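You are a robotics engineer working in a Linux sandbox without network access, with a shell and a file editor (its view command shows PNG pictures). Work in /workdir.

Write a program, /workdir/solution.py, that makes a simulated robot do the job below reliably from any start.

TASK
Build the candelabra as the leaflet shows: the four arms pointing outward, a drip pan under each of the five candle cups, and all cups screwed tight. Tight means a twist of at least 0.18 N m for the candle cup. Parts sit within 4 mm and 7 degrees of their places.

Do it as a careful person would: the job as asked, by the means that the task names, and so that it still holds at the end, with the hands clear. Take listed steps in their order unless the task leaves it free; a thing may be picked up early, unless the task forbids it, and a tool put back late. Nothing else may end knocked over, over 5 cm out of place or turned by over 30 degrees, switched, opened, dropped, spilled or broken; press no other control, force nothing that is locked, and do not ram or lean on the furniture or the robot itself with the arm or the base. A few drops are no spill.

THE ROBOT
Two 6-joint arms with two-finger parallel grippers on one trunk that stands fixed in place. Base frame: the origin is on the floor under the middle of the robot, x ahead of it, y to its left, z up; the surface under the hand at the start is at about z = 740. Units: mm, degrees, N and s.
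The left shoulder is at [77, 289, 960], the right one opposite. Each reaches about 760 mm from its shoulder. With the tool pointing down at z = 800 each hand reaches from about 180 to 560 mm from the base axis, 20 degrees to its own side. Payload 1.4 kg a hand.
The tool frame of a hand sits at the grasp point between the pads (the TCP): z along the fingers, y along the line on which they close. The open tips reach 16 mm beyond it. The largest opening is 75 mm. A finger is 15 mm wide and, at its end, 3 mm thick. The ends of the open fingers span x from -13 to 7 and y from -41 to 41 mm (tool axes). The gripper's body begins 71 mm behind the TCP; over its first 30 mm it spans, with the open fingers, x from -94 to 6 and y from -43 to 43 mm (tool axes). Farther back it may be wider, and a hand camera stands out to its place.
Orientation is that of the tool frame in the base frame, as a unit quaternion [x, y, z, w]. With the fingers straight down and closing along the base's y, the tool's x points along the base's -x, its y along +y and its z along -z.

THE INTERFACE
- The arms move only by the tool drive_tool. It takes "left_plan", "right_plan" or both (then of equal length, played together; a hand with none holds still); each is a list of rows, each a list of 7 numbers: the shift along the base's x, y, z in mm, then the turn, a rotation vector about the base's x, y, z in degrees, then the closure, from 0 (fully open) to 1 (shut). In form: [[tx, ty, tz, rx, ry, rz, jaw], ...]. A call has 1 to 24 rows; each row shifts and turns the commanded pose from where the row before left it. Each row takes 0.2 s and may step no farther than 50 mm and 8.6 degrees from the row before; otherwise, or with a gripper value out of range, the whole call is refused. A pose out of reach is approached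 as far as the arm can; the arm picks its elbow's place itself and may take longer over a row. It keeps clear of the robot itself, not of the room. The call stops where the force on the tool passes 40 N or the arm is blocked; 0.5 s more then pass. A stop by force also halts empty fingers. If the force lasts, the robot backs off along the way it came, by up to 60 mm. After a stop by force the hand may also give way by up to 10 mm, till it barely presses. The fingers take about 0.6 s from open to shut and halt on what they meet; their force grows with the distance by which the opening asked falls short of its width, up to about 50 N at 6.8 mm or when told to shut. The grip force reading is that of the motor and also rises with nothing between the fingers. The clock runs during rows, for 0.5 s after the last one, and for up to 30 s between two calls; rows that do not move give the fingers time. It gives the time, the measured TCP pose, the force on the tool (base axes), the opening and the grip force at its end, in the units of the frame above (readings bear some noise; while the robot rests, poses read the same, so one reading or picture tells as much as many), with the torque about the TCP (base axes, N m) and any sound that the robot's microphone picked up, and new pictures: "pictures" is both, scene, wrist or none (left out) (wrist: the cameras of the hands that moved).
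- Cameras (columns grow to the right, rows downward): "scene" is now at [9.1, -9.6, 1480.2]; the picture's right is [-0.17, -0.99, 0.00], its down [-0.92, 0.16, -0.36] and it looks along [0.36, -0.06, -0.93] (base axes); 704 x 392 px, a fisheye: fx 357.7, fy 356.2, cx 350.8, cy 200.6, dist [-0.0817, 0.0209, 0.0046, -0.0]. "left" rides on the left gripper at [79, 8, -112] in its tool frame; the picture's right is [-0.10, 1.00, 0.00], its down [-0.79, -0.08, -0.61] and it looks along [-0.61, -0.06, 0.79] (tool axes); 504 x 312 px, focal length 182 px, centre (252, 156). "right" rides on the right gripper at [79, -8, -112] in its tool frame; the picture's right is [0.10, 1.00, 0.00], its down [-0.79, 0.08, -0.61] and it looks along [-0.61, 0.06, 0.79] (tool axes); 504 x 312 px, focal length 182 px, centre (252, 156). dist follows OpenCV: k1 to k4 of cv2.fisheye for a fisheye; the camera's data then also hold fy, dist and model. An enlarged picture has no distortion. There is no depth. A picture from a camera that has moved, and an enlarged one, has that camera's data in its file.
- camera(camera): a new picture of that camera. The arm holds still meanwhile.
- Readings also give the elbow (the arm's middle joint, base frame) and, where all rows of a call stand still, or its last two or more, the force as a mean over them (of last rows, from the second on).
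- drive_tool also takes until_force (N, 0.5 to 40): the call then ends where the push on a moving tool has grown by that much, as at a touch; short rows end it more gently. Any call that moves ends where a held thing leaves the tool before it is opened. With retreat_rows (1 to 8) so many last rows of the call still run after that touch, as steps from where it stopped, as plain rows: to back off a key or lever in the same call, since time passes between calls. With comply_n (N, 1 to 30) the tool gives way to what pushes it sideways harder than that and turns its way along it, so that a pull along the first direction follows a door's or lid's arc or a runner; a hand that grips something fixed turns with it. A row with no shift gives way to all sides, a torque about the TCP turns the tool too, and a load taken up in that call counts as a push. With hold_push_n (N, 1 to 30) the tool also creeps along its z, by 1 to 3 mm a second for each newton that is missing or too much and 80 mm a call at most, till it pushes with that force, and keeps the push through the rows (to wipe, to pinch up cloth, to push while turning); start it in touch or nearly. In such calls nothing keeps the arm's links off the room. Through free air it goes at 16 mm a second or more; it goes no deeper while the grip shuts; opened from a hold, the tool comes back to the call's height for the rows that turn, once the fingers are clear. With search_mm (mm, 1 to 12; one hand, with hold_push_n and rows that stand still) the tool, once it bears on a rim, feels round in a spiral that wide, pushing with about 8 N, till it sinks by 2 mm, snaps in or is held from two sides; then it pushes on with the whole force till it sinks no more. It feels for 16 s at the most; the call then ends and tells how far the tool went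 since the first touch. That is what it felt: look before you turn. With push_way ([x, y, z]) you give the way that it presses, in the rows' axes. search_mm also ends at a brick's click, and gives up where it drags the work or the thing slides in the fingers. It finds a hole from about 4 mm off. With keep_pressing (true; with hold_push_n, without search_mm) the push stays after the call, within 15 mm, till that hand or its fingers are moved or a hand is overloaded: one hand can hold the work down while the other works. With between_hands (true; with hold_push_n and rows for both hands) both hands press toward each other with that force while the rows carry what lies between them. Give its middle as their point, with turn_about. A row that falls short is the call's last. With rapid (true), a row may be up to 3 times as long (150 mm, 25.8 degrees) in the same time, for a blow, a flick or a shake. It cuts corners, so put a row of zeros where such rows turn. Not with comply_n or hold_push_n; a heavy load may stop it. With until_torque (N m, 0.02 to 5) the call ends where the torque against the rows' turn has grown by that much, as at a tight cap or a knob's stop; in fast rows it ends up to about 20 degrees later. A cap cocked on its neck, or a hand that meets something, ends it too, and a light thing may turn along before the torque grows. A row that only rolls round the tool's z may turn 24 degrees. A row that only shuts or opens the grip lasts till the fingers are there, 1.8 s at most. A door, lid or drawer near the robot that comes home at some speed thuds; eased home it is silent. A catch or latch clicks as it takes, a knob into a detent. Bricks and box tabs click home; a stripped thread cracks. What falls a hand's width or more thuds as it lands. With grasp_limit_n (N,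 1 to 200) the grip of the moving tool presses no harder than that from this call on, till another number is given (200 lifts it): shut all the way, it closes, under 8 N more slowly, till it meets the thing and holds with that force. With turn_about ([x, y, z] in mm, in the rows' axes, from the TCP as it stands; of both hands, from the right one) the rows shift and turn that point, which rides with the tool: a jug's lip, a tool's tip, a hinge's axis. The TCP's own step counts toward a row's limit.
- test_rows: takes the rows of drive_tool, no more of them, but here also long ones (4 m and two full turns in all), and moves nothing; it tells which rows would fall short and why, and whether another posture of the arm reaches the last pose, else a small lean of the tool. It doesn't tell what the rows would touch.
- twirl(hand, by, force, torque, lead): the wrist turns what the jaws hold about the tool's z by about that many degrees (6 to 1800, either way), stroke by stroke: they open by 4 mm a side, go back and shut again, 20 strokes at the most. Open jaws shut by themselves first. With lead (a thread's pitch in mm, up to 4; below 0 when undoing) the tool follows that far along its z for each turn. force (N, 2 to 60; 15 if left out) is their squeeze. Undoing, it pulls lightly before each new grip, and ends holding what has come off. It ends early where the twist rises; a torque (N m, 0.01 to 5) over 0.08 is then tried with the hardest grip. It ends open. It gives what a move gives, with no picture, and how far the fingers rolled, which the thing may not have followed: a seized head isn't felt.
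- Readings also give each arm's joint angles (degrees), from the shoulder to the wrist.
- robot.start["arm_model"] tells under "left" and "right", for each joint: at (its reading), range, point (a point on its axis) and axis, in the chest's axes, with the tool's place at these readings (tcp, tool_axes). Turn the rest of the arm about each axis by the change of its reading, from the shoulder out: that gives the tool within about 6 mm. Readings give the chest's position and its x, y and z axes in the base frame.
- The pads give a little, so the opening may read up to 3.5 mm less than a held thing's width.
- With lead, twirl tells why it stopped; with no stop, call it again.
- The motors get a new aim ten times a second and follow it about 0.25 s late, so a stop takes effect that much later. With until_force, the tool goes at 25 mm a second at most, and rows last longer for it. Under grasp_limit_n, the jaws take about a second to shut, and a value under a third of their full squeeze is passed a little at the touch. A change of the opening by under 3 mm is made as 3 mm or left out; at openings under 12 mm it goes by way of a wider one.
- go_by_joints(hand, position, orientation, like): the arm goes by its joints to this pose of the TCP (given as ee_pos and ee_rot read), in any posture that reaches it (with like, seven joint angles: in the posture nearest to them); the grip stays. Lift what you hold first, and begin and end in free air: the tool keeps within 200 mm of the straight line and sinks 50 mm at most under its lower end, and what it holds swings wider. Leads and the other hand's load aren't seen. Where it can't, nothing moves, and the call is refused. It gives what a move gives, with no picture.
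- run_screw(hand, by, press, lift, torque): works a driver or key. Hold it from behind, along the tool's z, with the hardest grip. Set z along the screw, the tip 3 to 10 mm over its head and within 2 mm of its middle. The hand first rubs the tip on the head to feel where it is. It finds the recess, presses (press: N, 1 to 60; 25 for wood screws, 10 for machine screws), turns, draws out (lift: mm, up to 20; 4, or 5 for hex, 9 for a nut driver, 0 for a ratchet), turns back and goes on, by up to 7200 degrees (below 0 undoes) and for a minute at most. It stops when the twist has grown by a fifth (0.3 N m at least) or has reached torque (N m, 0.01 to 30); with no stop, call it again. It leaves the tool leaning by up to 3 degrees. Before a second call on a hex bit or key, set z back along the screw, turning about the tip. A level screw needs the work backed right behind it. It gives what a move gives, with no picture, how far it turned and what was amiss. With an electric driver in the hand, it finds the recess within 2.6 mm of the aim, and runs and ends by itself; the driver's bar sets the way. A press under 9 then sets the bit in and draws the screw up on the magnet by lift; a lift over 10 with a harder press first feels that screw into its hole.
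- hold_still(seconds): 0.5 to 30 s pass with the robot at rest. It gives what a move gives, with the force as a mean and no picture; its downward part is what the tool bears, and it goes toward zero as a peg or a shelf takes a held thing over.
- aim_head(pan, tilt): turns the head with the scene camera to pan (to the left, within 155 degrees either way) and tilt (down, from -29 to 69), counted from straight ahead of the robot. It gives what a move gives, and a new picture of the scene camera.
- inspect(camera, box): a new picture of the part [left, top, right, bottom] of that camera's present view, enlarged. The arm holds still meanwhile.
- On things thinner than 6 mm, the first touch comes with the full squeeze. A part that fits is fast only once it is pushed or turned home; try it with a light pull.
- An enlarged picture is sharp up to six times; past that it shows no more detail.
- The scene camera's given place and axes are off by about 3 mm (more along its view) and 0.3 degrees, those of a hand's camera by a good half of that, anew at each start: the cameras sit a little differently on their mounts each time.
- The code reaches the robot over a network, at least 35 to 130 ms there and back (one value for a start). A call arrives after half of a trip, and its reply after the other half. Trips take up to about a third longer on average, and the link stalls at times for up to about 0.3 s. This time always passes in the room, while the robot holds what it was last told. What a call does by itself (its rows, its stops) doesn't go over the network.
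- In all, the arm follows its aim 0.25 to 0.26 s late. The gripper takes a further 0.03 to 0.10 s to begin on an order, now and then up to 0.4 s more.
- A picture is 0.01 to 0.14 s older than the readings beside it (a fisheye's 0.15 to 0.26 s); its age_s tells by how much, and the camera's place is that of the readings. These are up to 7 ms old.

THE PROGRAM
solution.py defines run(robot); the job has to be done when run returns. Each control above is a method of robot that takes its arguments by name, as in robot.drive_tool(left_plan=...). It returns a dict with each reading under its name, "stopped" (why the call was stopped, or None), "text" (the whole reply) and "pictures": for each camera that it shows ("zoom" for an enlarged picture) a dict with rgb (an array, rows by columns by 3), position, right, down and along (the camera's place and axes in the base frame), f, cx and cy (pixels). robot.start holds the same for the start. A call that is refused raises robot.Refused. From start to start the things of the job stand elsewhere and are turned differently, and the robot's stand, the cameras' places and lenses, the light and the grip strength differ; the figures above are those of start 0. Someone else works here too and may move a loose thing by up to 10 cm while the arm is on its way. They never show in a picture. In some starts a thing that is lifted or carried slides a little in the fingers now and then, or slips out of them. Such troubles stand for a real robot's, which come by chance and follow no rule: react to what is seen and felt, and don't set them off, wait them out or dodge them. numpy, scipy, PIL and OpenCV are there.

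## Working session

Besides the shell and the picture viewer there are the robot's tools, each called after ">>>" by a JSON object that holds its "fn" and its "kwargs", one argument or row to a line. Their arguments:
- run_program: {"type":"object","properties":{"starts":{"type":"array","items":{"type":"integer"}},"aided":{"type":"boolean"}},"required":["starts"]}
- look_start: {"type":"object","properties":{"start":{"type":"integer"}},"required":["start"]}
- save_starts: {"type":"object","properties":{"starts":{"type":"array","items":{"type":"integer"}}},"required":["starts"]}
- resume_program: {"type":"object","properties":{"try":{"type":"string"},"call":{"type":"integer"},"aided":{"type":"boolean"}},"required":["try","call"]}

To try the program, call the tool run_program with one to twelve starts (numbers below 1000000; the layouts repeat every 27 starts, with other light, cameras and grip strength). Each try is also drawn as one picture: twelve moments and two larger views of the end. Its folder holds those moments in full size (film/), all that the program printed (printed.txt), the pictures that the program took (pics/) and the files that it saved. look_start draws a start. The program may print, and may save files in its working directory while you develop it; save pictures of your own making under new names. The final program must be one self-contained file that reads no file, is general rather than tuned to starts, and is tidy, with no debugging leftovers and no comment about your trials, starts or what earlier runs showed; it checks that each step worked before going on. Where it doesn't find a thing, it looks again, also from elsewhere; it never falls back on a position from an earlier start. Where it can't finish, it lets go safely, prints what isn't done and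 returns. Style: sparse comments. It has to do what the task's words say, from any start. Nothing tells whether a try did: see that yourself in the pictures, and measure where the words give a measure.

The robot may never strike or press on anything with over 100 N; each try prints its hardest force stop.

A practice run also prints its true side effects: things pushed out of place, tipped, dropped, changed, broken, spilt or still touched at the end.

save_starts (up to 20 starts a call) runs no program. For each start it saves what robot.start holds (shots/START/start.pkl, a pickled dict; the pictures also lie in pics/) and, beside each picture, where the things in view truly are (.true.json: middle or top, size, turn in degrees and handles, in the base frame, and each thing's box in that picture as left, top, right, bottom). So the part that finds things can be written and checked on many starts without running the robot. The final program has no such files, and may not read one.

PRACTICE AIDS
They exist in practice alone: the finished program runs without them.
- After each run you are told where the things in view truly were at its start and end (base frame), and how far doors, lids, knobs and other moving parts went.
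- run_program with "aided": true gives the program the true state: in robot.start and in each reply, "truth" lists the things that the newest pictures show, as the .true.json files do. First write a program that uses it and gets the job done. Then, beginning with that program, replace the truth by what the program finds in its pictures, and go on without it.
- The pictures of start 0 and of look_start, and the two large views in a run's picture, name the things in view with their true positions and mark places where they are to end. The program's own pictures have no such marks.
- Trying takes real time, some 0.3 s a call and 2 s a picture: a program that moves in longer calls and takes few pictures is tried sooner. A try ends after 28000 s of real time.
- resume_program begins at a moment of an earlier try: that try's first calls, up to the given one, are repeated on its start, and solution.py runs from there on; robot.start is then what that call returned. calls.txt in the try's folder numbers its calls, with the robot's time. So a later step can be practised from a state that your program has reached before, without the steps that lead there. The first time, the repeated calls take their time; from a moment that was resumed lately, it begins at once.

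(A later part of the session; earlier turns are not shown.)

```bash
cd /workdir/dev; cat job.py
```

```text
# How much room the building needs round the foot's axis while a part of each kind is still to be fetched.
ELBOW_ROOM = {"stem": 80, "bead": 80, "hub": 80, "arm": 95, "neck": 120, "pan": 120, "cup": 120, "rack": 70}
NUDGES = 1.8 * np.array([0 * X, 0 * X, X, -X, Y, -Y])
PITCH, TIGHT, BRACE = 1.0, 0.21, 3.5
AWKWARD, ATTEMPTS, SHOVE = 30, 12, 70
SHUT = np.zeros(7)


def undone(rows):
    """Rows that let go of a cup and turn back."""
    return [np.r_[np.zeros(6), 41], *(-row for row in rows[::-1]), np.zeros(6)]


@contextmanager
def supposed(thing, local):
    kept, thing.local = thing.local, local
    yield
    thing.local = kept


class Job(Bench):
    def __init__(self, robot):
        super().__init__(robot)
        self.seats = []

    def persist(self, step, *arguments):
        """Repeats a step, taking stock anew after each trouble."""
        self.spare = 1.0
        for attempt in itertools.count():
            try:
                if attempt:
                    self.recover()
                return step(*arguments)
            except (Failed, self.robot.Refused):
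                if attempt == ATTEMPTS:
                    raise
                for hand in self.hands:
                    hand.spurned.append(hand.goal)
                    hand.goal = np.eye(4)

    def empty(self, hand):
        """Sets down what the hand still holds, the way up that it was found."""
        thing = hand.held
        if thing and thing.built:
            self.stand(hand, 30)
        elif thing and hand.gripping:
            hand.move(raised(hand.pose, 20))
            self.put_down(hand, self.free_spots(thing, hand.found))
        elif thing:
            hand.held = None
            self.things.remove(thing)

    def recover(self):
        for hand in self.hands:
            self.empty(hand)
        for seat in self.seats:
            if seat.done:
                seat.take(seat.thing, 0)
        self.survey()

    def find(self, kind):
        """The loose parts of a kind; looks again, also from the hands, if there are none."""
        for hand in [None, *self.hands]:
            if self.loose(kind):
                break
            if hand:
                self.park(hand)
                view = hand.camera.panorama(AREA, 3)
                view.blind = self.blind
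                self.take_stock(view)
            else:
                self.survey()
        if not self.loose(kind):
            raise Failed(f"no {kind} was found")
        return self.loose(kind)

    def begin(self):
        self.foot = self.find("foot")[0]
        self.foot.built = True
        self.site = min((np.array([x, y, TABLE]) for x in range(300, 600, 15) for y in range(-105, 106, 15)), key=self.site_cost)
        for hand in self.hands:
            self.park(hand)
            if not self.look(hand.camera, self.foot, 70):
                raise Failed("the foot was not in its place")
            for thing in sorted(self.loose(), key=lambda t: np.linalg.norm(t.centre - self.site - [60, 0, 0]))[:6]:
                self.look(hand.camera, thing, 25)

    def intrudes(self, points, kind, site):
        """Which points are in the way of the foot going to the site, or of the building there."""
        start, p = self.foot.pose[:2, 3] - site[:2], points[:, :2] - site[:2]
        along = np.clip(p @ start / (start @ start + 1e-6), 0, 1)[:, None] * start
        ahead = p @ start < start @ start
        return (np.linalg.norm(p, axis=1) < ELBOW_ROOM[kind]) | ahead & (np.linalg.norm(p - along, axis=1) < 70)

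    def in_the_way(self, site):
        return [t for t in self.loose(*ELBOW_ROOM) if self.intrudes(t.cloud, t.kind, site).any()]

    def site_cost(self, site):
        """Weighs the reach to the far cups against the parts that would have to be moved."""
        reach = max(np.linalg.norm(site[:2] + [54, 54 * h.sign] - h.chain.point[0, :2]) for h in self.hands)
        moves = sum({"rack": 100, "arm": 3}.get(t.kind, 1.2) for t in self.in_the_way(site))
        cramped = max(0, 200 - np.linalg.norm(self.fixtures - site - 100 * UP, axis=1).min()) / 10
        brink = max(0, 68 - self.inside(site)) + max(0, 130 - self.inside(site)) / 35
        return moves + cramped + brink + (max(0, reach - 420) / 32) ** 2 + abs(site[1]) / 80

    def stretch(self, points):
        """How far the points are from where a hand works best."""
        reach = np.min([np.linalg.norm(points[..., :2] - h.chain.point[0, :2], axis=-1) for h in self.hands], 0)
        return np.maximum(np.abs(reach - 350) - 60, 0)

    def free_spots(self, thing, r, away=None):
        """A goal of places, well away from everything else, for the thing to rest that way up."""
        grid = np.mgrid[230:660:20, -520:521:20, TABLE:TABLE + 1].reshape(3, -1).T
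        rest = levelled(thing.shape, r)
        radius = np.linalg.norm(apply(rest, thing.shape.cloud)[:, :2], axis=1).max()
        free = cKDTree(self.obstacles(thing)[:, :2]).query(grid[:, :2])[0] - radius
        inside = np.array([self.inside(p) for p in grid]) - radius
        fine = (free > 22) & (inside > 25)
        for shift in radius * SPINS[::6, :3, 0]:
            fine &= ~self.intrudes(grid + 1.3 * shift, "pan", self.site)
        if away:
            fine &= np.linalg.norm(grid - away.centre, axis=1) > 190
        carry = np.linalg.norm(grid - thing.centre, axis=1)
        costs = 150 / np.clip([free, inside], 1, 70).min(0) + self.stretch(grid) / 25 + carry / 150
        best = []
        for i in np.flatnonzero(fine)[np.argsort(costs[fine])]:
            if len(best) < 24 and all(np.linalg.norm(grid[i] - grid[k]) > 50 for k in best):
                best.append(i)
        if not best:
            raise Failed("the table had no free spot")
        ways = [[moved(spin @ rest, grid[i] + h * UP) for h in (0, 25, 55)] for i in best for spin in SPINS]
        return Goal(np.array(ways), np.repeat(costs[best], len(SPINS)))

    def clear_away(self, things, away=None):
        """Moves the first of the things that can be taken to a free spot."""
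        for thing in things:
            goal = self.free_spots(thing, thing.pose[:3, :3], away)
            plan = self.plan(thing, [goal])[0]
            if plan.hand:
                self.pick(thing, plan)
                self.put_down(plan.hand, goal)
                return True
        return False

    def pushes(self, thing):
        """Ways to push a thing to where it has more room: a cost, where the fingertips start, and their stroke."""
        cloud, tree, found = thing.cloud - thing.centre * [1, 1, 0], cKDTree(self.obstacles(thing)[:, :2]), []
        tall = cloud[:, 2].max() - TABLE
        gap = min(tree.query(thing.cloud[:, :2])[0].min(), 8) - 2
        for way, side in SPINS[::3, :3, :2].transpose(0, 2, 1):
            gaps = [tree.query((thing.cloud + s * way)[:, :2])[0].min() for s in np.linspace(0, SHOVE, 8)]
            end = thing.centre + SHOVE * way
            if min(gaps) > gap and self.inside(end) > thing.shape.radius + 15:
                cost = (self.stretch(end) - min(gaps[-1], 80) + max(0, 170 - np.linalg.norm(end - self.site))) / 5
                for offset in (0, -0.4 * thing.shape.radius, 0.4 * thing.shape.radius):
                    back = 12 + tall - (cloud[np.abs(cloud @ side - offset) < 16] @ way).min()
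                    found.append((cost + abs(offset) / 4, thing.centre + offset * side - back * way, (SHOVE + 8 + tall) * way))
        return sorted(found, key=lambda push: push[0])

    def shove(self, thing):
        """Pushes a thing along the table with the fingertips."""
        tips = np.array([pose(tool_rot(heading, lean), 0) for heading in TURNS[::2] for lean in (0, 15, 30, 45)])
        tips[:, :3, 3] = [[0, 0, TABLE + 3 - hand_corners(t, 0)[:, 2].min()] - 15 * t[:3, 2] * [1, 1, 0] for t in tips]
        best, others, centre = Plan(np.inf), self.obstacles(thing), thing.centre
        for (cost, start, stroke), hand in itertools.product(self.pushes(thing), self.hands):
            down = approach(moved(tips, start * [1, 1, 0]))
            ways = np.concatenate([down[:, ::-1], moved(down[:, :1], stroke / 2), moved(down, stroke)], 1)
            choice = cheapest(hand, ways, np.full(len(ways), cost), others, 0, False, best.cost, self.spare)
            if choice.opening:
                best = Plan(choice.cost, hand, ways[choice.index], opening=choice.opening)
        if best.hand:
            self.travel(best.hand, best.tool[0], best.opening, best.tool)
            self.sight_loose(best.hand, thing)
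            way = moved(best.tool, (thing.centre - centre) * [1, 1, 0])
            best.hand.move(*way[1:4], mm=8)
            best.hand.settle(way[3], 1.5)
            best.hand.move(way[5], mm=5, until_force=12)
            best.hand.move(standoff(best.hand.pose))
            thing.put(None, moved(thing.pose, way[5, :3, 3] - way[3, :3, 3]), LYING)
            self.survey()
        return best.hand

    def make_room(self, thing):
        """Moves a neighbour away from a thing that cannot be taken, or pushes the thing; failing that, less room has to do."""
        away = {t: np.linalg.norm(t.centre - thing.centre) for t in self.loose() if t is not thing and not t.built}
        near = sorted((t for t in away if away[t] < (150 if self.spare == 1 else 240)), key=away.get)
        fallen = thing.pose[2, 2] < 0.9
        if not (fallen and self.shove(thing) or self.clear_away(near, thing) or not fallen and self.shove(thing)):
            self.spare = 0.1
            raise Failed(f"the {thing.kind} could not be taken")

    def bring_foot(self):
        """Clears the site and slides the foot there by its rod; once it bears the hub, it stays where it is."""
        foot = self.foot
        if any(t.kind == "hub" for t in self.work()):
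            self.site = foot.pose[:3, 3].copy()
        while things := [t for t in self.in_the_way(self.site) if t.kind != "rack"]:
            if not self.clear_away(things):
                self.make_room(things[0])
        if np.linalg.norm(foot.pose[:3, 3] - self.site) > 18:
            ways = [[pose(rz(turn) @ foot.pose[:3, :3], self.site + h * UP) for h in (0, 50)] for turn in TURNS]
            goal = Goal(np.array(ways), np.abs(wrapped(TURNS)) / 30)
            plan = self.plan(foot, [goal])[0]
            if not plan.hand:
                raise Failed("the foot could not be reached")
            hand = plan.hand
            self.take(foot, plan)
            start, end = hand.pose, self.ending(hand, goal)[0]
            turn = wrapped(bearing(end[:3, 0]) - bearing(foot.pose[:3, 0]))
            way = [moved(swung(start, foot.pose, s * turn), s * (self.site - foot.pose[:3, 3]) * [1, 1, 0] + 5 * UP)
                   for s in np.linspace(0, 1, 8)]
            hand.tare()
            hand.move(*way, raised(way[-1], -5), mm=8)
            hand.relax()
            self.stand(hand, 30)
            if np.linalg.norm(foot.pose[:3, 3] - self.site) > 25:
                raise Failed("the foot did not get to the site")
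        self.site = foot.pose[:3, 3].copy()

    def stopovers(self, thing, r, goal, bound):
        """Free spots for a thing that way up, weighed by how well it could go on from there to the goal."""
        spots, others = self.free_spots(thing, r), self.obstacles(thing)
        onward, first = np.full(len(spots.costs), np.inf), spots.ways[0, 0]
        with supposed(thing, first):
            families = grasps(thing)
        for hand, (cost, tools, width) in itertools.product(self.hands, families):
            grip = inv(first) @ tools[0]
            end = cheapest(hand, goal.ways @ grip, cost + goal.costs, others, width, True, bound)
            if end.opening:
                onward = np.minimum(onward, end.cost + effort(hand, approach(spots.ways[:, 0] @ grip)))
        if thing.shape.round and first[2, 2] > 0.9:
            onward = onward.reshape(-1, len(SPINS)).min(1).repeat(len(SPINS))
        return spots.ways[np.isfinite(onward)], (spots.costs + onward)[np.isfinite(onward)]

    def relay(self, thing, goal, ups, bound):
        """Sets a thing down, one of these ways up, so that it can be taken for the goal at less than that cost."""
        ways, costs = map(np.concatenate, zip(*(self.stopovers(thing, r, goal, bound) for r in ups)))
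        for _ in range(12):
            plan = self.plan(thing, [Goal(ways, costs)])[0] if len(ways) else Plan(np.inf)
            if not plan.hand:
                break
            spot = ways[plan.index, 0]
            mm, deg = np.array([gap_between(way[0], spot) for way in ways]).T
            with supposed(thing, spot):
                onward = self.plan(thing, [goal])[0].cost
            if onward < bound:
                self.pick(thing, plan)
                self.put_down(plan.hand, Goal(ways[(mm < 25) & (deg < 15)], costs[(mm < 25) & (deg < 15)]))
                return True
            ways, costs = ways[mm > 45], costs[mm > 45]
        return False

    def prepare(self, thing, goal, cost):
        """Moves a thing to where it is easier to take for the goal; a fallen one may first have to be stood up."""
        up, r = np.eye(3), thing.pose[:3, :3]
        if self.relay(thing, goal, [up] if r[2, 2] > 0.9 else [up, r], min(AWKWARD, cost - 5)):
            return True
        side = r if r[2, 2] > -0.8 else resting(thing.kind, [0, 1, 0])[:3, :3]
        return r[2, 2] < 0.9 and cost > 1.5 * AWKWARD and self.relay(thing, self.free_spots(thing, up), [side], 2 * AWKWARD)

    def choose(self, seats):
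        """The part, seat and grasp to go on with, so that the other parts stay easy to take and to fit."""
        for _ in range(7):
            things, goals = self.find(seats[0].kind), [seat.goal() for seat in seats]
            plans = [self.plan(thing, goals) for thing in things]
            costs = np.array([[plan.cost for plan in row] for row in plans])
            clear = [not self.intrudes(thing.cloud, "arm", self.site).any() for thing in things]
            i, k = min(zip(*linear_sum_assignment(np.minimum(costs, 60))), key=lambda pair: (clear[pair[0]], costs[pair]))
            if costs[i, k] < AWKWARD or not self.prepare(things[i], goals[k], costs[i, k]):
                if plans[i][k].hand:
                    return things[i], seats[k], plans[i][k]
                self.make_room(things[i])
        raise Failed(f"no grasp served for a {seats[0].kind}")

    def sight(self, camera, seat, thing=None):
        """Looks at a seat, and in the same picture at a thing by it."""
        view = self.picture(camera, np.vstack([seat.mouth, seat.mouth - 25 * UP, *([thing.cloud] if thing else [])]), 25)
        near = [t for t in self.work() if t is not thing and np.linalg.norm(t.cloud - seat.mouth, axis=1).min() < 22]
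        seen = not thing or self.see(view, thing, least=0.56)
        return any([self.see(view, t, least=0.56) for t in sorted(near, key=lambda t: -t.centre[2])]) and seen

    def measure(self, hand, seat, thing, doubt):
        """Where a thing is by its seat, as seen from two sides; None if it is not seen."""
< truncated lines 286-287 >
...hand))]
        if not all(seen):
            seen.append(self.sight(self.scene, seat, thing))
        return seat.offset(thing) if any(seen) else None

    def watch(self, hand, seat, busy):
        """Posts the other hand where it sees the seat, and finds the work with both."""
        focus = np.vstack([seat.mouth + 12 * SPINS[::4, :3, 0] + z * UP for z in (-12, 4, 14)])
        self.park(self.other(hand), busy, focus)
        self.shake()
        points = np.vstack([t.cloud for t in self.work()])
        if not any([self.see_work(self.picture(h.camera, points, 12)) for h in (self.other(hand), hand)]):
            raise Failed("the foot was not in its place")

    def join(self, seat, thing):
        """Takes in that the seat goes along with a thing that is on it."""
        self.shake()
        thing.loosen(spread(0.5, 0.5))
        point = thing.pose[:3, 3]
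        info = np.diag([6.0, 6, 0, 0, 0, 0])
        error = np.r_[apply(seat.pose, seat.offset(thing)[1] * UP) - point, 0, 0, 0]
        self.belief.update(self.relative(thing, seat.parent, point)[0], info, info @ error)

    def sink(self, hand, seat, drop):
        """Lowers a part that has gone on, to its seat or to the height drop, and works it past any snag."""
        thing = hand.held
        for circles in ((1.2, 2), (1.6, 2.4), (2, 2.8), ()):
            goal = raised(hand.pose, (drop if drop > 1 else seat.rest - 3) - seat.offset(thing)[1])
            hand.lower(goal, 6 if seat.kind == "arm" else 3.5)
            if seat.offset(thing)[1] < drop + seat.rest + 6 or not hand.gripping:
                self.join(seat, thing)
                return True
            hand.lower(raised(hand.pose, -5), circles=circles)
        return False

    def insert(self, hand, seat):
        """Brings the held part onto its seat, or as far down the rod as the hand can go."""
        thing = hand.held
        end, opening = self.ending(hand, seat.goal())
        drop, tool = (inv(seat.pose) @ end)[2, 3], end @ inv(thing.local)

        def aim(height, nudge=0):
            t = seat.pose
            r = aligned(tool @ thing.local, t[:3, 2])[:3, :3] if thing.shape.round else t[:3, :3]
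            return pose(r, apply(t, height * UP) + nudge) @ inv(thing.local)

        space = Space(hand, self.obstacles(thing))
        lookouts = [aim(seat.entry + up, out * seat.pose[:3, 0]) for up in (30, 45, 60, 75) for out in (0, 14)]
        lookouts = [t for t in lookouts if hand.reaches(raised(t, 6))] or [aim(seat.entry + 20)]
        self.travel(hand, max(lookouts, key=lambda t: space.gap(t, hand.width, hand.width, 17)), None, [tool])
        self.check_hold(hand)
        turns = (0, 25, 50) if seat.kind == "cup" else (0,)
        self.watch(hand, seat, [aim(seat.entry + 7), *(swung(tool, end, -turn) for turn in turns)])
        self.sight(hand.camera, seat)
        stopped = hand.move(aim(seat.entry + 25), aim(seat.entry + 7))
        for nudge in NUDGES:
            if stopped or not hand.settle(aim(seat.entry + 7), 1.5):
                raise Failed(f"the {thing.kind} met something over its seat")
            self.check_hold(hand)
            if not self.measure(hand, seat, thing, spread(0.3, 0.5)):
                continue
            hand.move(aim(seat.entry + 3, nudge))
            hand.tare()
            hand.lower(aim(max(seat.entry - 6.5, seat.rest - 0.2), nudge), circles=(2, 2.8, 3.6))
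            self.shake()
            offset = self.measure(hand, seat, thing, spread(1, 2))
            if not hand.gripping:
                return opening
            if offset and offset[0] < (2.2 if seat.rest else 4.5) and offset[1] < max(seat.entry - 4, seat.rest + 1.3):
                if self.sink(hand, seat, drop):
                    return opening
            hand.relax()
            hand.move(raised(hand.pose, seat.entry + 14 - seat.offset(thing)[1]))
            self.shake()
        raise Failed(f"the {thing.kind} would not go on")

    def seated(self, hand, seat, low, high):
        """Whether the seat's thing is seen on it, between these heights."""
        self.shake()
        offset = self.measure(hand, seat, seat.thing, spread([0.5, 0.5, 3], 1.5))
        fine = offset and offset[0] < 2.5 and low < offset[1] < high and offset[2] < 7
        seat.take(seat.thing, np.clip(offset[1], 0, seat.rest) if fine else seat.rest)
        return fine

    def mount(self, hand, seat):
        """Puts the held part on its seat, lets go and checks that it is there."""
        thing = hand.held
        try:
            opening = self.insert(hand, seat)
        except Failed:
            # What slips out right over its seat may have landed on it.
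            if not hand.gripping and seat.offset(thing)[0] < 15:
                hand.held = None
                seat.take(thing, seat.rest)
            raise
        if seat.kind == "cup":
            hand.move(*(raised(swung(hand.pose, seat.pose, -deg), -0.5) for deg in range(10, 51, 10)), deg=10, rapid=True)
        rise = np.clip(seat.entry + 30 - seat.offset(thing)[1], 32, 110)
        seat.take(thing, seat.rest)
        self.release(hand, opening, rise)
        if not self.seated(hand, seat, -3, seat.rest + 2.5):
            raise Failed(f"the {thing.kind} was not seen on its seat")

    def hangs(self, seat):
        """Whether the seat's thing is seen caught above its place."""
        thing = seat.thing
        tries = [(thing.pose, spread(0.5, 0.7))]
        tries += [(raised(thing.pose, h), spread(2, 5)) for h in np.arange(2, seat.entry + 4, 4)]
        for hand in self.hands:
            view = self.picture(hand.camera, np.vstack([thing.cloud, thing.cloud + seat.entry * UP]), 15)
            if better := self.better_pose(view, thing, tries):
                thing.put(seat.parent, inv(seat.parent.pose) @ better[0], better[1])
                return self.see(view, thing)
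        return False

    def remount(self, seat):
        """Takes a part that hangs above its seat off and puts it on anew."""
        thing = seat.thing
        plan = self.plan(thing, [seat.goal()])[0]
        if not plan.hand:
            raise Failed(f"the {thing.kind} could not be taken again")
        self.take(thing, plan)
        thing.built, seat.thing = False, None
        plan.hand.move(raised(plan.hand.pose, seat.entry + 25 - seat.offset(thing)[1]), mm=5)
        self.mount(plan.hand, seat)

    def confirm(self, seat):
        """Looks again, from all sides, at a part that should be on its seat, and forgets it if it is gone."""
        seat.take(seat.thing, np.clip(seat.offset(seat.thing)[1], 0, seat.rest))
        for hand in self.hands:
            self.park(hand)
        self.watch(self.hands[0], seat, [self.hands[0].pose])
        self.sight(self.scene, seat, seat.thing)
        if self.seated(self.hands[0], seat, -3, seat.rest + 3):
            return
        if not self.hangs(seat):
            self.things.remove(seat.thing)
            seat.thing = None
            raise Failed(f"a {seat.kind} was not on its seat")
        self.remount(seat)

    def stroke(self, cup):
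        """The hand and the tool poses for the longest clear turn of a cup."""
        best, points = (-np.inf, None, None), self.obstacles(cup)
        for hand, lean in itertools.product(self.hands, range(10, 41, 5)):
            first = grasp_pose(apply(cup.pose, 25 * UP), 12, aligned(np.eye(4), cup.pose[:3, 2])[:3, 1], lean)
            tools = np.array([swung(first, cup.pose, -turn) for turn in TURNS])
            fine = hand.chain.room(hand.joints_for(tools)) > 3
            fine &= hand.chain.room(hand.joints_for(standoff(tools, 40))) > -3
            fine[fine] = [clearance(hand, t, points, 29, 42) > 3 for t in tools[fine]]
            for i in np.flatnonzero(fine):
                span = 10 * (np.argmin(np.r_[np.roll(fine, -i)[:18], False]) - 1)
                score = span - 1.5 * lean - 20 * (gap_between(hand.pose, cup.pose)[0] > 150)
                if span >= 40 and score > best[0]:
                    best = score, hand, [swung(tools[i], cup.pose, -turn) for turn in np.linspace(0, span, span // 24 + 2)]
        if not best[1]:
            raise Failed("no hand could turn a cup")
        return best[1:]

    def screw(self, seat):
        """Turns a cup down stroke by stroke and tightens it."""
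        cup = seat.thing
        hand, tools = self.stroke(cup)
        centre, middle, readings = cup.centre, len(tools) // 2, []
        self.travel(hand, standoff(tools[middle], 40), 42, tools)
        self.watch(hand, seat, [tools[middle], *tools])
        if not self.measure(hand, seat, cup, spread([0, 0, 1.5], 0)):
            raise Failed("a cup was not in its place")
        hand.move(*(moved(t, cup.centre - centre) for t in tools[middle:-1]), deg=8)
        for tool in tools[::-1]:
            hand.move(moved(tool, cup.centre - centre), deg=8)
            self.look(hand.camera, cup)
            readings.insert(0, hand.reading_for(moved(tool, cup.centre - centre)))
        hand.follow(readings[:1], 8, 4)
        rows = [row_between(a, b) for a, b in zip(readings, readings[1:])]
        # The twist on an outer cup would swing its arm round, so the hand braces against that.
        brace = np.r_[BRACE * seat.parent.pose[:3, 1] * (seat.parent.kind == "arm"), 0, 0, 0]
        tight = self.drive(hand, rows, seat.offset(cup)[1], brace)
        hand.move(*(pose(t[:3, :3], hand.pose[:3, 3] + t[:3, 3] - tools[0][:3, 3]) for t in tools[1:middle + 1]), deg=8)
        hand.move(standoff(hand.pose, 45))
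        seat.take(cup, 0)
        if not self.seated(hand, seat, -2.5, 1.8) or not tight:
            raise Failed("a cup was not tight")
        if seat.parent.kind == "arm":
            self.straighten(hand, cup, moved(tools[middle], -centre))

    def skew(self, hand, arm):
        """By how many degrees an arm is seen turned against the others."""
        arms = [t for t in self.work() if t.kind == "arm"]
        self.shake()
        for camera in (self.other(hand).camera, hand.camera):
            view = self.picture(camera, np.vstack([t.cloud for t in arms]), 30)
            for thing in self.work():
                self.see(view, thing, least=0.6)
        return np.median([wrapped(4 * (bearing(arm.pose[:3, 0]) - bearing(t.pose[:3, 0]))) / 4 for t in arms if t is not arm])

    def straighten(self, hand, cup, tool):
        """Swings an arm that gave way to the twist back in its socket, holding its cup too lightly to turn it."""
        arm = cup.parent
        for _ in range(3):
            skew = self.skew(hand, arm)
            if abs(skew) < 2.7:
                break
            if hand.move(standoff(moved(tool, cup.centre), 25), moved(tool, cup.centre), mm=8):
                raise Failed("the hand met something by a cup")
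            hand.grip(0, grasp_limit_n=10)
            hand.move(swung(hand.pose, arm.pose, -skew - 2.5 * np.sign(skew)), mm=1.5)
            self.release(hand, 42, 40)

    def drive(self, hand, rows, height, brace):
        """Works the stroke from its start till the cup is tight; ends there, open."""
        span, back = abs(np.sum(rows, 0)[5]), []
        sink = np.r_[0, 0, -PITCH * span / 360, 0, 0, 0]
        for turned_by in np.arange(span, 360 * (height + 3) / PITCH + span, span):
            if hand.play([*back, SHUT, rows[0] + sink, *rows[1:]], rapid=True, grasp_limit_n=24):
                raise Failed("a stroke was stopped")
            back, left = undone(rows), height - PITCH * turned_by / 360
            if left < 1.2 and hand.torque[2] > 0.1 or left < -1:
                for squeeze, steps, wanted in ((40, 5, TIGHT + 0.05), (60, 8, TIGHT)):
                    hand.play([*back, SHUT], rapid=True, grasp_limit_n=squeeze)
                    back, twist = [], self.tighten(hand, rows, brace, steps)
                    if twist > wanted:
                        return True
                    if twist < 0.1:
                        break
        hand.play(back, rapid=True)
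        return False

    def tighten(self, hand, rows, brace, most):
        """Turns the gripped cup in small steps, and tells by how much the twist passed that of the free hand."""
        steps, loaded, free = [row / 4 for row in rows for _ in range(4)], [0, 0], []
        steps[0] = steps[0] + brace
        while len(loaded) < min(most + 2, len(steps)) and sorted(loaded)[-2] < TIGHT + 0.09:
            hand.play([steps[len(loaded) - 2]])
            loaded.append(hand.torque[2])
        hand.grip(41)
        for step in steps[len(loaded) - 2:len(loaded)]:
            hand.play([step])
            free.append(hand.torque[2])
        hand.play(undone(steps[:len(loaded)])[1:], rapid=True)
        return sorted(loaded)[-2] - np.mean(free)

    def advance(self, seats):
        """Finishes one more of the seats."""
        seats = [seat for seat in seats if not seat.done]
        if np.linalg.norm(self.foot.pose[:3, 3] - self.site) > 18:
            self.bring_foot()
        if seat := next((seat for seat in seats if seat.thing), None):
            self.confirm(seat)
        else:
            thing, seat, plan = self.choose(seats)
            self.pick(thing, plan)
            self.mount(plan.hand, seat)
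        if seat.kind == "cup":
            self.screw(seat)
        seat.done = True

    def fill(self, kind, places):
        """Fills seats, each given by its parent, its pose there and its entry."""
        seats = [Seat(kind, *place) for place in places]
        self.seats += seats
        for _ in seats:
            self.persist(self.advance, seats)
        return [seat.thing for seat in seats]

    def thread(self, kind, height):
        return self.fill(kind, [(self.foot, raised(np.eye(4), height), ROD - height)])[0]

    def build(self):
        for hand in self.hands:
            self.calibrate(hand)
        self.persist(self.begin)
        self.persist(self.bring_foot)
        self.thread("stem", 34)
        self.thread("bead", 79)
        hub = self.thread("hub", 97)
        arms = self.fill("arm", [(hub, spin @ pose(np.eye(3), [SOCKET, 0, 2]), 24) for spin in SPINS[::9]])
        self.thread("neck", 130.4)
        self.thread("pan", 166.4)
        self.thread("cup", 171.1)
        for kind, height in (("pan", 40), ("cup", 44.7)):
            self.fill(kind, [(arm, pose(np.eye(3), [STUD, 0, height]), 52 - height) for arm in arms])


def run(robot):
    job = Job(robot)
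    try:
        job.build()
    except Exception as error:
        done = ["rack", "foot", *(seat.kind for seat in job.seats if seat.done)]
        missing = ", ".join(f"{n - done.count(kind)} {kind}" for kind, n in COUNTS.items() if done.count(kind) < n)
        print(f"Not done: {error}. Still to be fitted: {missing}.")
    for hand in job.hands:
        try:
            job.empty(hand)
            job.park(hand)
        except (Failed, robot.Refused) as error:
            print(f"The {hand.side} hand is not parked: {error}.")
```

```bash
cd /workdir/dev; cat hand.py; cat finder.py
```

```text
OPEN = 75.0
# With less bend in its elbow than this, an arm sways for a while after a move.
SWAYING = 44.0


def hull_planes(corners, count=12):
    planes = np.unique(np.round(ConvexHull(corners).equations, 4), axis=0)
    return planes[np.arange(count) % len(planes)]


def hand_pieces():
    """Convex pieces of the hand in tool axes: their corners, and the finger that each rides on."""
    pieces = []
    for side in (1, -1):
        for pair in ((0, 1), (1, 3), (3, 4), (4, 7)):
            pieces.append(([(x, side * y, z) for z, a, b, i, o in FINGER[list(pair)] for x in (a, b) for y in (i, o)], side))
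    for x, y, z in [((-94, 6), 44, (-66, -92)), ((-94, -14), 31, (-92, -115)), ((-76, -13), 31, (-115, -200)),
                    ((-15, 79), 10, (-116, -136)), ((63, 95), 24, (-95, -130)), ((-100, 10), 50, (-200, -300))]:
        pieces.append((list(itertools.product(x, (-y, y), z)), 0))
    return np.array([p for p, _ in pieces], float), np.array([side for _, side in pieces])


CORNERS, RIDES = hand_pieces()
PLANES = np.array([hull_planes(c) for c in CORNERS])


def hand_planes(narrow, wide):
    """The pieces' faces, with the fingers swept between two openings."""
    planes = PLANES.copy()
    slide = planes[..., 1] * RIDES[:, None] / 2
    planes[..., 3] -= np.maximum(slide * narrow, slide * wide)
    return planes


def hand_gaps(points, narrow, wide):
    """Roughly how far points in tool axes are from the hand, with more allowed for away from the tips."""
    planes = hand_planes(narrow, wide)
    return (planes[..., :3] @ points.T + planes[..., 3:]).max(1).min(0) + 0.03 * np.minimum(points[:, 2], 0)


def hand_gap(at, points, narrow, wide, most=8):
    points = apply(inv(at), points)
    near = (np.abs(points - [-2, 0, -142]) < np.array([104, max(56, wide / 2 + 28), 160]) + most).all(1)
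    return hand_gaps(points[near], narrow, wide).min(initial=most)


def hand_shell():
    """Points round the open hand, where the other one must not come."""
    grid = np.mgrid[-160:160:18, -126:127:18, -300:70:18].reshape(3, -1).T
    return grid[np.abs(hand_gaps(grid, 0, OPEN) - 22) < 14]


SHELL = hand_shell()


def hand_corners(at, width):
    return apply(at, (CORNERS + RIDES[:, None, None] * [0, width / 2, 0]).reshape(-1, 3))


def crossed(planes, points, eye, margin):
    """Which rays from the points to the eye pass through one of the convex pieces."""
    a = planes[..., :3] @ points.T + planes[..., 3:] - margin
    b = (planes[..., :3] @ eye + planes[..., 3] - margin)[..., None]
    t = a / np.where(a == b, 1e-9, a - b)
    enter = np.where(a > 0, np.where(b > 0, 2, t), 0).max(1)
    leave = np.where((a <= 0) & (b > 0), t, 1).min(1)
    return (enter < leave).any(0)


def row_between(a, b):
    return np.r_[b[:3, 3] - a[:3, 3], np.degrees(rotvec(b[:3, :3] @ a[:3, :3].T))]


def gap_between(a, b):
    return np.linalg.norm(row_between(a, b).reshape(2, 3), axis=1)


def moved(t, shift):
    t = t.copy()
    t[..., :3, 3] += shift
    return t


def raised(t, dz):
    return moved(t, dz * UP)


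class Hand(Body):
    """An arm whose true pose is its reading plus joint offsets, sag and a passing rest."""

    REST = spread(1.2, 0.35)
    JITTER = spread(0.3, 0.12)

    def __init__(self, robot, belief, side):
        self.robot, self.side, self.sign = robot, side, 1 if side == "left" else -1
        self.chain = Chain(robot.start["arm_model"][side], np.array(robot.start["chest position"]))
        self.error, self.strain, self.opening = np.zeros(21), np.zeros(3), OPEN
        self.held, self.grasped, self.pinch, self.found, self.droop = None, 0, None, None, 0
        self.belief, self.parent, self.middle = belief, None, np.zeros(3)
        self.goal, self.spurned = np.eye(4), []
        self.slot = belief.add(self, block_diag(np.eye(6) * 1.8 ** 2, np.eye(6), np.eye(3) * 9, self.REST))
        self.rest = slice(self.slot.stop - 6, self.slot.stop)
        self.take(robot.start)
        self.tare()
        self.home = pose(tool_rot(18 * self.sign, 45), [240, 352 * self.sign, TABLE + 410])
        mount = inv(self.read) @ camera_pose(robot.start["pictures"][side])
        self.camera = Camera(robot, belief, side, self, mount, spread([1.9, 1.2, 2.1], 0.2))

    def take(self, reply):
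        side = self.side
        self.read = pose(Rot.from_quat(reply[side + "_ee_rot"]).as_matrix(), reply[side + "_ee_pos"])
        self.q = np.array(reply[side + "_joint angles"])[JOINTS]
        self.width = reply[side + "_gripper_width"]
        self.force, self.torque = np.array(reply[side + "_ft_force"]), np.array(reply[side + "_torque"])
        self.basis = self.error_basis(self.q)
        self.correct(0)

    @property
    def gripping(self):
        """Whether what the fingers took is still between them."""
        return self.width > self.grasped / 2

    def error_basis(self, q):
        t, points, axes = self.chain.forward(q)
        jac = np.radians(np.vstack([np.cross(axes, t[:3, 3] - points).T, axes.T]))
        load = np.cross(axes, apply(t, np.array([-35, 0, -110])) - points)[:, 2] / 300
        return np.hstack([jac, jac * load, np.eye(6)[:, :3], np.eye(6)])

    def correct(self, x):
        self.error = self.error + x
        self.local = shifted(self.basis @ self.error, self.read[:3, 3]) @ self.read
        self.offsets = self.error[:6]

    def twist(self, pivot):
        h = np.zeros((6, len(self.belief.cov)))
        h[:, self.slot] = lever(np.eye(3), self.local[:3, 3], pivot) @ self.basis
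        return h

    def reading_for(self, goal):
        q, x = self.joints_for(goal), self.basis @ self.error
        for _ in range(4):
            x = x if np.isnan(q).any() else self.error_basis(q) @ self.error
            reading = pose(rot(-x[3:]) @ goal[:3, :3], goal[:3, 3] - x[:3])
            q = self.chain.solve(reading)
        return reading

    def joints_for(self, goals):
        """Nearly the joint readings that put the hand at the goals."""
        return self.chain.solve(goals) - self.offsets

    def reaches(self, goal):
        return self.chain.room(self.chain.solve(self.reading_for(goal))) > -4

    def gap(self, at, points, narrow=0, wide=OPEN, most=8):
        """How far the hand at a pose, with its wrist, would be from the points."""
        wrist = np.linalg.norm(points - self.chain.motor(at), axis=1).min(initial=np.inf) - 44
        return min(wrist, hand_gap(at, points, narrow, wide, most))

    def bulk(self, at):
        """Points round the hand at a pose and round its arm."""
        joints = self.chain.limb(self.joints_for(at))
        line = np.linspace(joints[:2], joints[1:], 8).reshape(-1, 1, 3)
        return np.vstack([apply(at, SHELL), *(line + 75 * np.vstack([np.eye(3), -np.eye(3)]))])

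    def lifted(self, t, height, inward=0, aside=np.zeros(3)):
        """Joints for the way from a pose aside and up to a height, drawn in toward the shoulder as far as it takes."""
        way, toward = [], (self.chain.point[0] - t[:3, 3]) * [1, 1, 0]
        for z in [t[2, 3] + 5] * bool(aside.any()) + list(np.arange(height, t[2, 3] + 5, -45)[::-1]):
            shares = inward * (z == height) + np.arange(0, 0.4, 0.03)
            q = self.joints_for(np.array([moved(t, aside + share * toward + (z - t[2, 3]) * UP) for share in shares]))
            q = q[self.chain.room(q) > 3]
            way += [*q[q[:, 2] > SWAYING + 3], *q][:1]
        return way

    def covers(self, points, eye, own):
        back = inv(self.pose)
        planes = hand_planes(self.width, self.width)
        return crossed(planes[:9] if own else planes, apply(back, points), apply(back, eye), 0.6 if own else 3)

    def note(self, reply):
        before = self.read
        self.take(reply)
        mm, deg = gap_between(before, self.read)
        keep = np.exp(-(mm / 200) ** 2 - (deg / 45) ** 2)
        self.correct(np.r_[np.zeros(15), self.error[15:] * (keep - 1)])
        self.belief.fade(self.rest, keep, (1 - keep ** 2) * self.REST + min(1, mm / 10 + deg / 2) * self.JITTER)
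        return reply

    def play(self, rows, **options):
        """Plays rows, each with an opening if it has seven numbers; tells whether they were cut short."""
        for i in range(0, len(rows), 24):
            plan, before = [], self.read[:3, 3]
            for row in rows[i:i + 24]:
                self.opening = row[6] if len(row) > 6 else self.opening
                plan.append([*map(float, row[:6]), float(np.clip(1 - self.opening / OPEN, 0, 1))])
            reply = self.note(self.robot.drive_tool(**{self.side + "_plan": plan}, **options))
            if reply["stopped"] or "out of reach" in reply["text"] or "leant on" in reply["text"]:
                self.strain = self.slack = np.zeros(3)
                return True
            if self.q[2] < SWAYING and i + 24 >= len(rows):
                self.note(self.robot.hold_still(seconds=1 + (SWAYING - self.q[2]) / 8))
            self.strain = self.strain + np.sum(plan, 0)[:3] + before - self.read[:3, 3]
        return False

    def follow(self, readings, mm, deg, opening=None, **options):
        """Steps from the present reading through the given ones, so a steady sag is made up for."""
        rows, stops = [], np.array([self.read, *readings])
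        elbow = np.nan_to_num(self.chain.solve(stops)[:, 2], nan=15)
        bends = np.abs(np.diff(np.minimum(elbow, SWAYING + 8)))
        for i, (a, b, bend, *most) in enumerate(zip(stops, readings, bends, mm + 0 * bends, deg + 0 * bends)):
            count = int(np.ceil(max(*gap_between(a, b) / most, bend / 1.5, 0.01)))
            rows += [np.r_[row_between(a, b) / count, opening if opening and i >= len(readings) // 3 else self.opening]] * count
        return self.play(rows, **options)

    def move(self, *goals, mm=12, deg=4, **options):
        return self.follow([self.reading_for(goal) for goal in goals], mm, deg, **options)

    def settle(self, goal, mm, deg=0.7, point=np.zeros(3)):
        """Corrects the pose till the point, in tool axes, is that near its place."""
        strain = self.strain
        for _ in range(4):
            near = np.linalg.norm((apply(goal, point) - apply(self.pose, point)) * [1, 1, 0.6]) < mm
            if near and gap_between(self.pose, goal)[1] < deg or np.linalg.norm(self.strain - strain) > 5:
                break
            if self.move(goal, mm=8):
                break
        return gap_between(self.pose, goal)[0] < mm + 3

    def tare(self):
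        self.slack, self.weight = self.strain, self.force[2]

    def bears(self, push):
        """Whether the load has come to rest on something since the tare."""
        lag = self.slack - self.strain
        return lag[2] > 4 + push or lag[2] > 1.5 and (self.force[2] - self.weight > push or np.linalg.norm(lag[:2]) > 3.5)

    def relax(self):
        """Takes back the part of the command that only pressed."""
        self.move(moved(self.pose, self.slack - self.strain - UP))

    def lower(self, goal, push=3.5, circles=()):
        """Goes down to the goal or till the load rests; there it may rub in circles of these radii to let it sink."""
        circles, halted = list(circles), np.inf
        while self.gripping and (left := self.pose[2, 3] - goal[2, 3]) > 0.7:
            if 14 < left < halted - 6:
                self.move(raised(goal, 7), mm=5, until_force=push + 6)
                self.slack, halted = self.strain, self.pose[2, 3] - goal[2, 3]
                continue
            # A push bends the arm aside, so each step steers back to the line.
            back = 0.6 * row_between(self.pose, raised(goal, left))
            if not self.bears(push):
                rows = [back - min(1.7, left + 0.3) * np.eye(6)[2]]
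            elif circles:
                path = circles.pop(0) * np.minimum(1, 2.5 * np.sin(np.linspace(0, np.pi, 17))) * np.exp(0.8j * np.arange(17))
                rows = [back, *([step.real, step.imag, -0.03, 0, 0, 0] for step in np.diff(path))]
            else:
                return self.relax()
            if self.play(rows):
                break

    def grip(self, opening, **options):
        return self.play([np.r_[np.zeros(6), opening]] * 2, **options)


COUNTS = {"foot": 1, "stem": 1, "bead": 1, "hub": 1, "arm": 4, "neck": 1, "pan": 5, "cup": 5, "rack": 1}
LEAFLET_HEIGHT, LEAFLET_LEAN = 300.0, 15.0
ON_TABLE = spread([4, 4, 0.2], [0.1, 0.1, 6])
LYING = spread([4, 4, 1.5], [5, 5, 8])
PROPPED = spread([4, 4, 4], [9, 9, 8])


def resting(kind, down):
    """The pose in which a part rests on the table with that side down."""
    shape = SHAPES[kind]
    planes = ConvexHull(shape.p - shape.middle).equations
    face = planes[np.argmax(planes[:, :3] @ down / -planes[:, 3])]
    r = Rot.align_vectors([-UP], [face[:3]])[0].as_matrix()
    return pose(r, -r @ shape.middle - face[3] * UP)


def postures():
    """The ways in which parts may be found: kind, pose about the middle, doubt, and turns to try."""
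    centred = {kind: pose(np.eye(3), shape.middle * [-1, -1, 0]) for kind, shape in SHAPES.items()}
    turns = {"arm": range(0, 360, 10), "rack": range(0, 180, 6)}
    usual = [(kind, centred[kind], ON_TABLE, turns.get(kind, [0])) for kind in SHAPES]
    usual += [("hub", pose(rz(turn), [0, 0, 0]), spread([4, 4, 0.2], [0.1, 0.1, 12]), [0]) for turn in (22, 45, 67)]
    odd = [("arm", resting("arm", [0, side, 0]), LYING, range(0, 360, 10)) for side in (1, -1)]
    odd += [(kind, resting(kind, [0, 1, 0]), LYING, range(0, 360, 15)) for kind in ("cup", "stem", "neck", "hub")]
    odd += [(kind, resting(kind, UP), ON_TABLE, [0]) for kind in ("cup", "pan")]
    propped = [("arm", pose(ry(pitch), 33 * UP) @ pose(np.eye(3), -SHAPES["arm"].middle), PROPPED, range(0, 360, 10))
               for pitch in (-10, 0, 10)]
    return usual, odd, propped


USUAL, ODD, ON_RACK = postures()
Sighting = namedtuple("Sighting", "kind pose doubt rank")


class Finder:
    """Finds the table and what is on it in one large picture, by colour and outline."""

    def __init__(self, view):
        self.view = view
        self.k = min(1.0, 0.8 / view.scale(view.ground(view.size / 2, TABLE)))
        small = cv2.resize(view.rgb, None, fx=self.k, fy=self.k, interpolation=cv2.INTER_AREA)
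        r, g, b = np.moveaxis(cv2.GaussianBlur(small.astype(np.float32), (0, 0), 0.6), 2, 0)
        self.light = r + g + b + 20
        self.warmth, self.green = (r - b) / self.light, (g - r) / self.light
        cloth = self.green > 0.5 * np.percentile(self.green, 92)
        self.cloth = [np.median(a[cloth]) for a in (self.light, self.warmth, self.green)]
        self.weights = None

    def pixels(self, p):
        return (self.view.project(p) + 0.5) * self.k - 0.5

    def ground(self, u, z=TABLE):
        return self.view.ground((np.array(u, float) + 0.5) / self.k - 0.5, z)

    def area(self, points):
        mask = np.zeros(self.light.shape, np.uint8)
        return cv2.fillConvexPoly(mask, cv2.convexHull(self.pixels(points).clip(-2e4, 2e4).round().astype(np.int32)), 1) > 0

    def outline(self, mask, size):
        """The convex outline of the mask's largest patch."""
        mask = cv2.morphologyEx(mask.astype(np.uint8), cv2.MORPH_OPEN, np.ones((size, size), np.uint8))
        patches = cv2.findContours(mask, cv2.RETR_EXTERNAL, cv2.CHAIN_APPROX_SIMPLE)[0]
        return cv2.approxPolyDP(cv2.convexHull(max(patches, key=cv2.contourArea)), 3, True)[:, 0] if patches else None

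    def furniture(self):
        """The table's outline and points on the leaflet."""
        table = self.ground(self.outline(cv2.blur(self.green, (5, 5)) > 0.45 * self.cloth[2], 7))
        paper = (self.light > 1.7 * self.cloth[0]) & (self.warmth < self.cloth[1] + 0.095) & self.area(table)
        corners = self.outline(ndimage.binary_closing(ndimage.binary_opening(paper, np.ones((5, 5))), np.ones((3, 61))), 9)
        if corners is None:
            return table, np.zeros((0, 3))
        corners = self.ground(corners)
        a, b = max(zip(corners, np.roll(corners, 1, 0)), key=lambda e: abs(e[0][1] - e[1][1]) - 2 * max(e[0][0], e[1][0]))
        back = np.cross(b - a, UP) / np.linalg.norm(b - a) * np.sign(b[1] - a[1])
        rise = LEAFLET_HEIGHT * (np.cos(np.radians(LEAFLET_LEAN)) * UP + np.sin(np.radians(LEAFLET_LEAN)) * back)
        return table, np.array([a + s * (b - a) + t * rise for s in np.linspace(0, 1, 36) for t in np.linspace(0, 1, 25)])

    def stencil(self, shape, t):
        """The shape's silhouette and the corner of its box."""
        meshes = [self.pixels(apply(t, m[:, ::max(1, m.shape[1] // 12)])) for m in shape.meshes]
        every = np.vstack([m.reshape(-1, 2) for m in meshes])
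        corner = np.floor(every.min(0)).astype(int)
        mask = np.zeros((np.ceil(every.max(0)).astype(int) + 1 - corner)[::-1], np.float32)
        for mesh in meshes:
            mesh = np.round(mesh - corner).astype(np.int32)
            for i in range(len(mesh) - 1):
                cv2.fillConvexPoly(mask, cv2.convexHull(mesh[i:i + 2].reshape(-1, 2)), 1)
        return mask, corner

    def covered(self, shape, t):
        mask, corner = self.stencil(shape, t)
        return cv2.warpAffine(mask, np.c_[np.eye(2), corner].astype(float), self.light.shape[::-1]) > 0

    def prepare(self, table, leaflet):
        """Weighs each pixel: 1 for a part, -1 for bare table and 0 where it cannot tell."""
        tint = np.abs(self.warmth - self.cloth[1])
        part = (tint > 0.075) | (self.light > 2.4 * self.cloth[0])
        self.weights = np.where(part, 1, np.where(tint < 0.05, -1, 0)).astype(np.float32)
        self.weights[~self.area(table) | (self.light < 22)] = 0
        if len(leaflet):
            self.weights[cv2.dilate(self.area(leaflet).astype(np.uint8), np.ones((7, 7), np.uint8)) > 0] = 0

    def gone(self, shape, t):
        mask = self.covered(shape, t)
        return (self.weights[mask] < 0).sum() > 0.3 * mask.sum()

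    def explain(self, kind, t):
        mask = self.covered(SHAPES[kind], t)
        if not mask.any():
            return
        self.weights[(cv2.dilate(mask.astype(np.uint8), np.ones((5, 5), np.uint8)) > 0) & (self.weights > 0)] = 0
        if kind == "rack":
            lit = ndimage.binary_erosion(mask & (self.light > 0.55 * np.median(self.light[mask])))
            green, warmth = (a[lit] - np.median(a[lit]) for a in (self.green, self.warmth))
            unlike = np.hypot(green / 0.015, warmth / 0.04)
            self.weights[lit] = np.where(unlike > 1, 1, np.where(unlike < 0.6, -0.5, 0))

    def guesses(self, box, ways):
        """For each posture its best silhouette matches near the box: score, kind, pose and doubt."""
        middle = box[:2] + box[2:] / 2
        found = []
        for kind, rest, doubt, turns in ways:
            shape, scores = SHAPES[kind], []
            height = TABLE + apply(rest, shape.middle)[2]
            place = self.ground(middle, height)
            for turn in turns:
                t = pose(rz(turn), [*place[:2], TABLE]) @ rest
                mask, corner = self.stencil(shape, t)
                size = np.array(mask.shape[::-1])
                low = np.minimum(box[:2], box[:2] + box[2:] - size) - size // 5
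                span = np.maximum(box[2:], 2 * size - box[2:]) + 2 * (size // 5)
                window = cv2.warpAffine(self.weights, np.c_[np.eye(2), -low].astype(float), tuple(map(int, span)))
                _, score, _, at = cv2.minMaxLoc(cv2.matchTemplate(window, mask, cv2.TM_CCORR))
                t[:3, 3] += self.ground(middle + low + at - corner, height) - place
                scores.append((score - 0.15 * mask.sum(), kind, t, doubt))
            peaks = [s for i, s in enumerate(scores) if s[0] >= max(scores[i - 1][0], scores[(i + 1) % len(scores)][0])]
            found += sorted(peaks, key=lambda s: -s[0])[:2]
        return found

    def identify(self, guesses, others):
        best, top = None, max((g[0] for g in guesses), default=0)
        for score, kind, t, doubt in sorted(guesses, key=lambda g: -g[0])[:8]:
            if score > max(0.6 * top, 40):
                shape = SHAPES[kind]
                fit = locate(self.view, [(shape, t)], apply(t, shape.middle), doubt, others, 2)
                rank = fit.quality + 0.3 * (score / top - 1)
                if not best or rank > best.rank:
                    best = Sighting(kind, fit.move @ t, doubt, rank)
        return best

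    def search(self, known):
        """Sightings of whatever the known things, as pairs of kind and pose, leave unexplained."""
        found, known = [], list(known)
        for kind, t in sorted(known, key=lambda k: k[0] != "rack"):
            self.explain(kind, t)
        for _ in range(40):
            solid = cv2.morphologyEx((self.weights > 0).astype(np.uint8), cv2.MORPH_OPEN, np.ones((2, 2), np.uint8))
            count, labels, stats, _ = cv2.connectedComponentsWithStats(cv2.dilate(solid, np.ones((5, 5), np.uint8)))
            patch = 1 + np.argmax(np.r_[stats[1:, 4], 0])
            if patch == count or stats[patch, 4] < 280:
                break
            box = stats[patch, :4]
            place = self.ground(box[:2] + box[2:] / 2)
            size = stats[patch, 4] / (self.k * self.view.scale(place)) ** 2
            others = [(SHAPES[kind], t) for kind, t in known if np.linalg.norm(t[:2, 3] - place[:2]) < 200]
            by_rack = any(shape is SHAPES["rack"] and np.linalg.norm(t[:2, 3] - place[:2]) < 125 for shape, t in others)
            guesses = self.guesses(box, [w for w in USUAL if size > {"rack": 6000, "foot": 2500}.get(w[0], 0)])
            best = self.identify(guesses, others)
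            if not best or best.rank < 0.75:
                more = self.identify(self.guesses(box, ODD + ON_RACK * by_rack), others)
                if more and (not best or more.rank > best.rank + 0.03):
                    best = more
            before = (self.weights > 0).sum()
            if best and best.rank > 0.5:
                found.append(best)
                known.append(best[:2])
                self.explain(*best[:2])
            if before - (self.weights > 0).sum() < 30:
                self.weights[labels == patch] = 0
        return found
```

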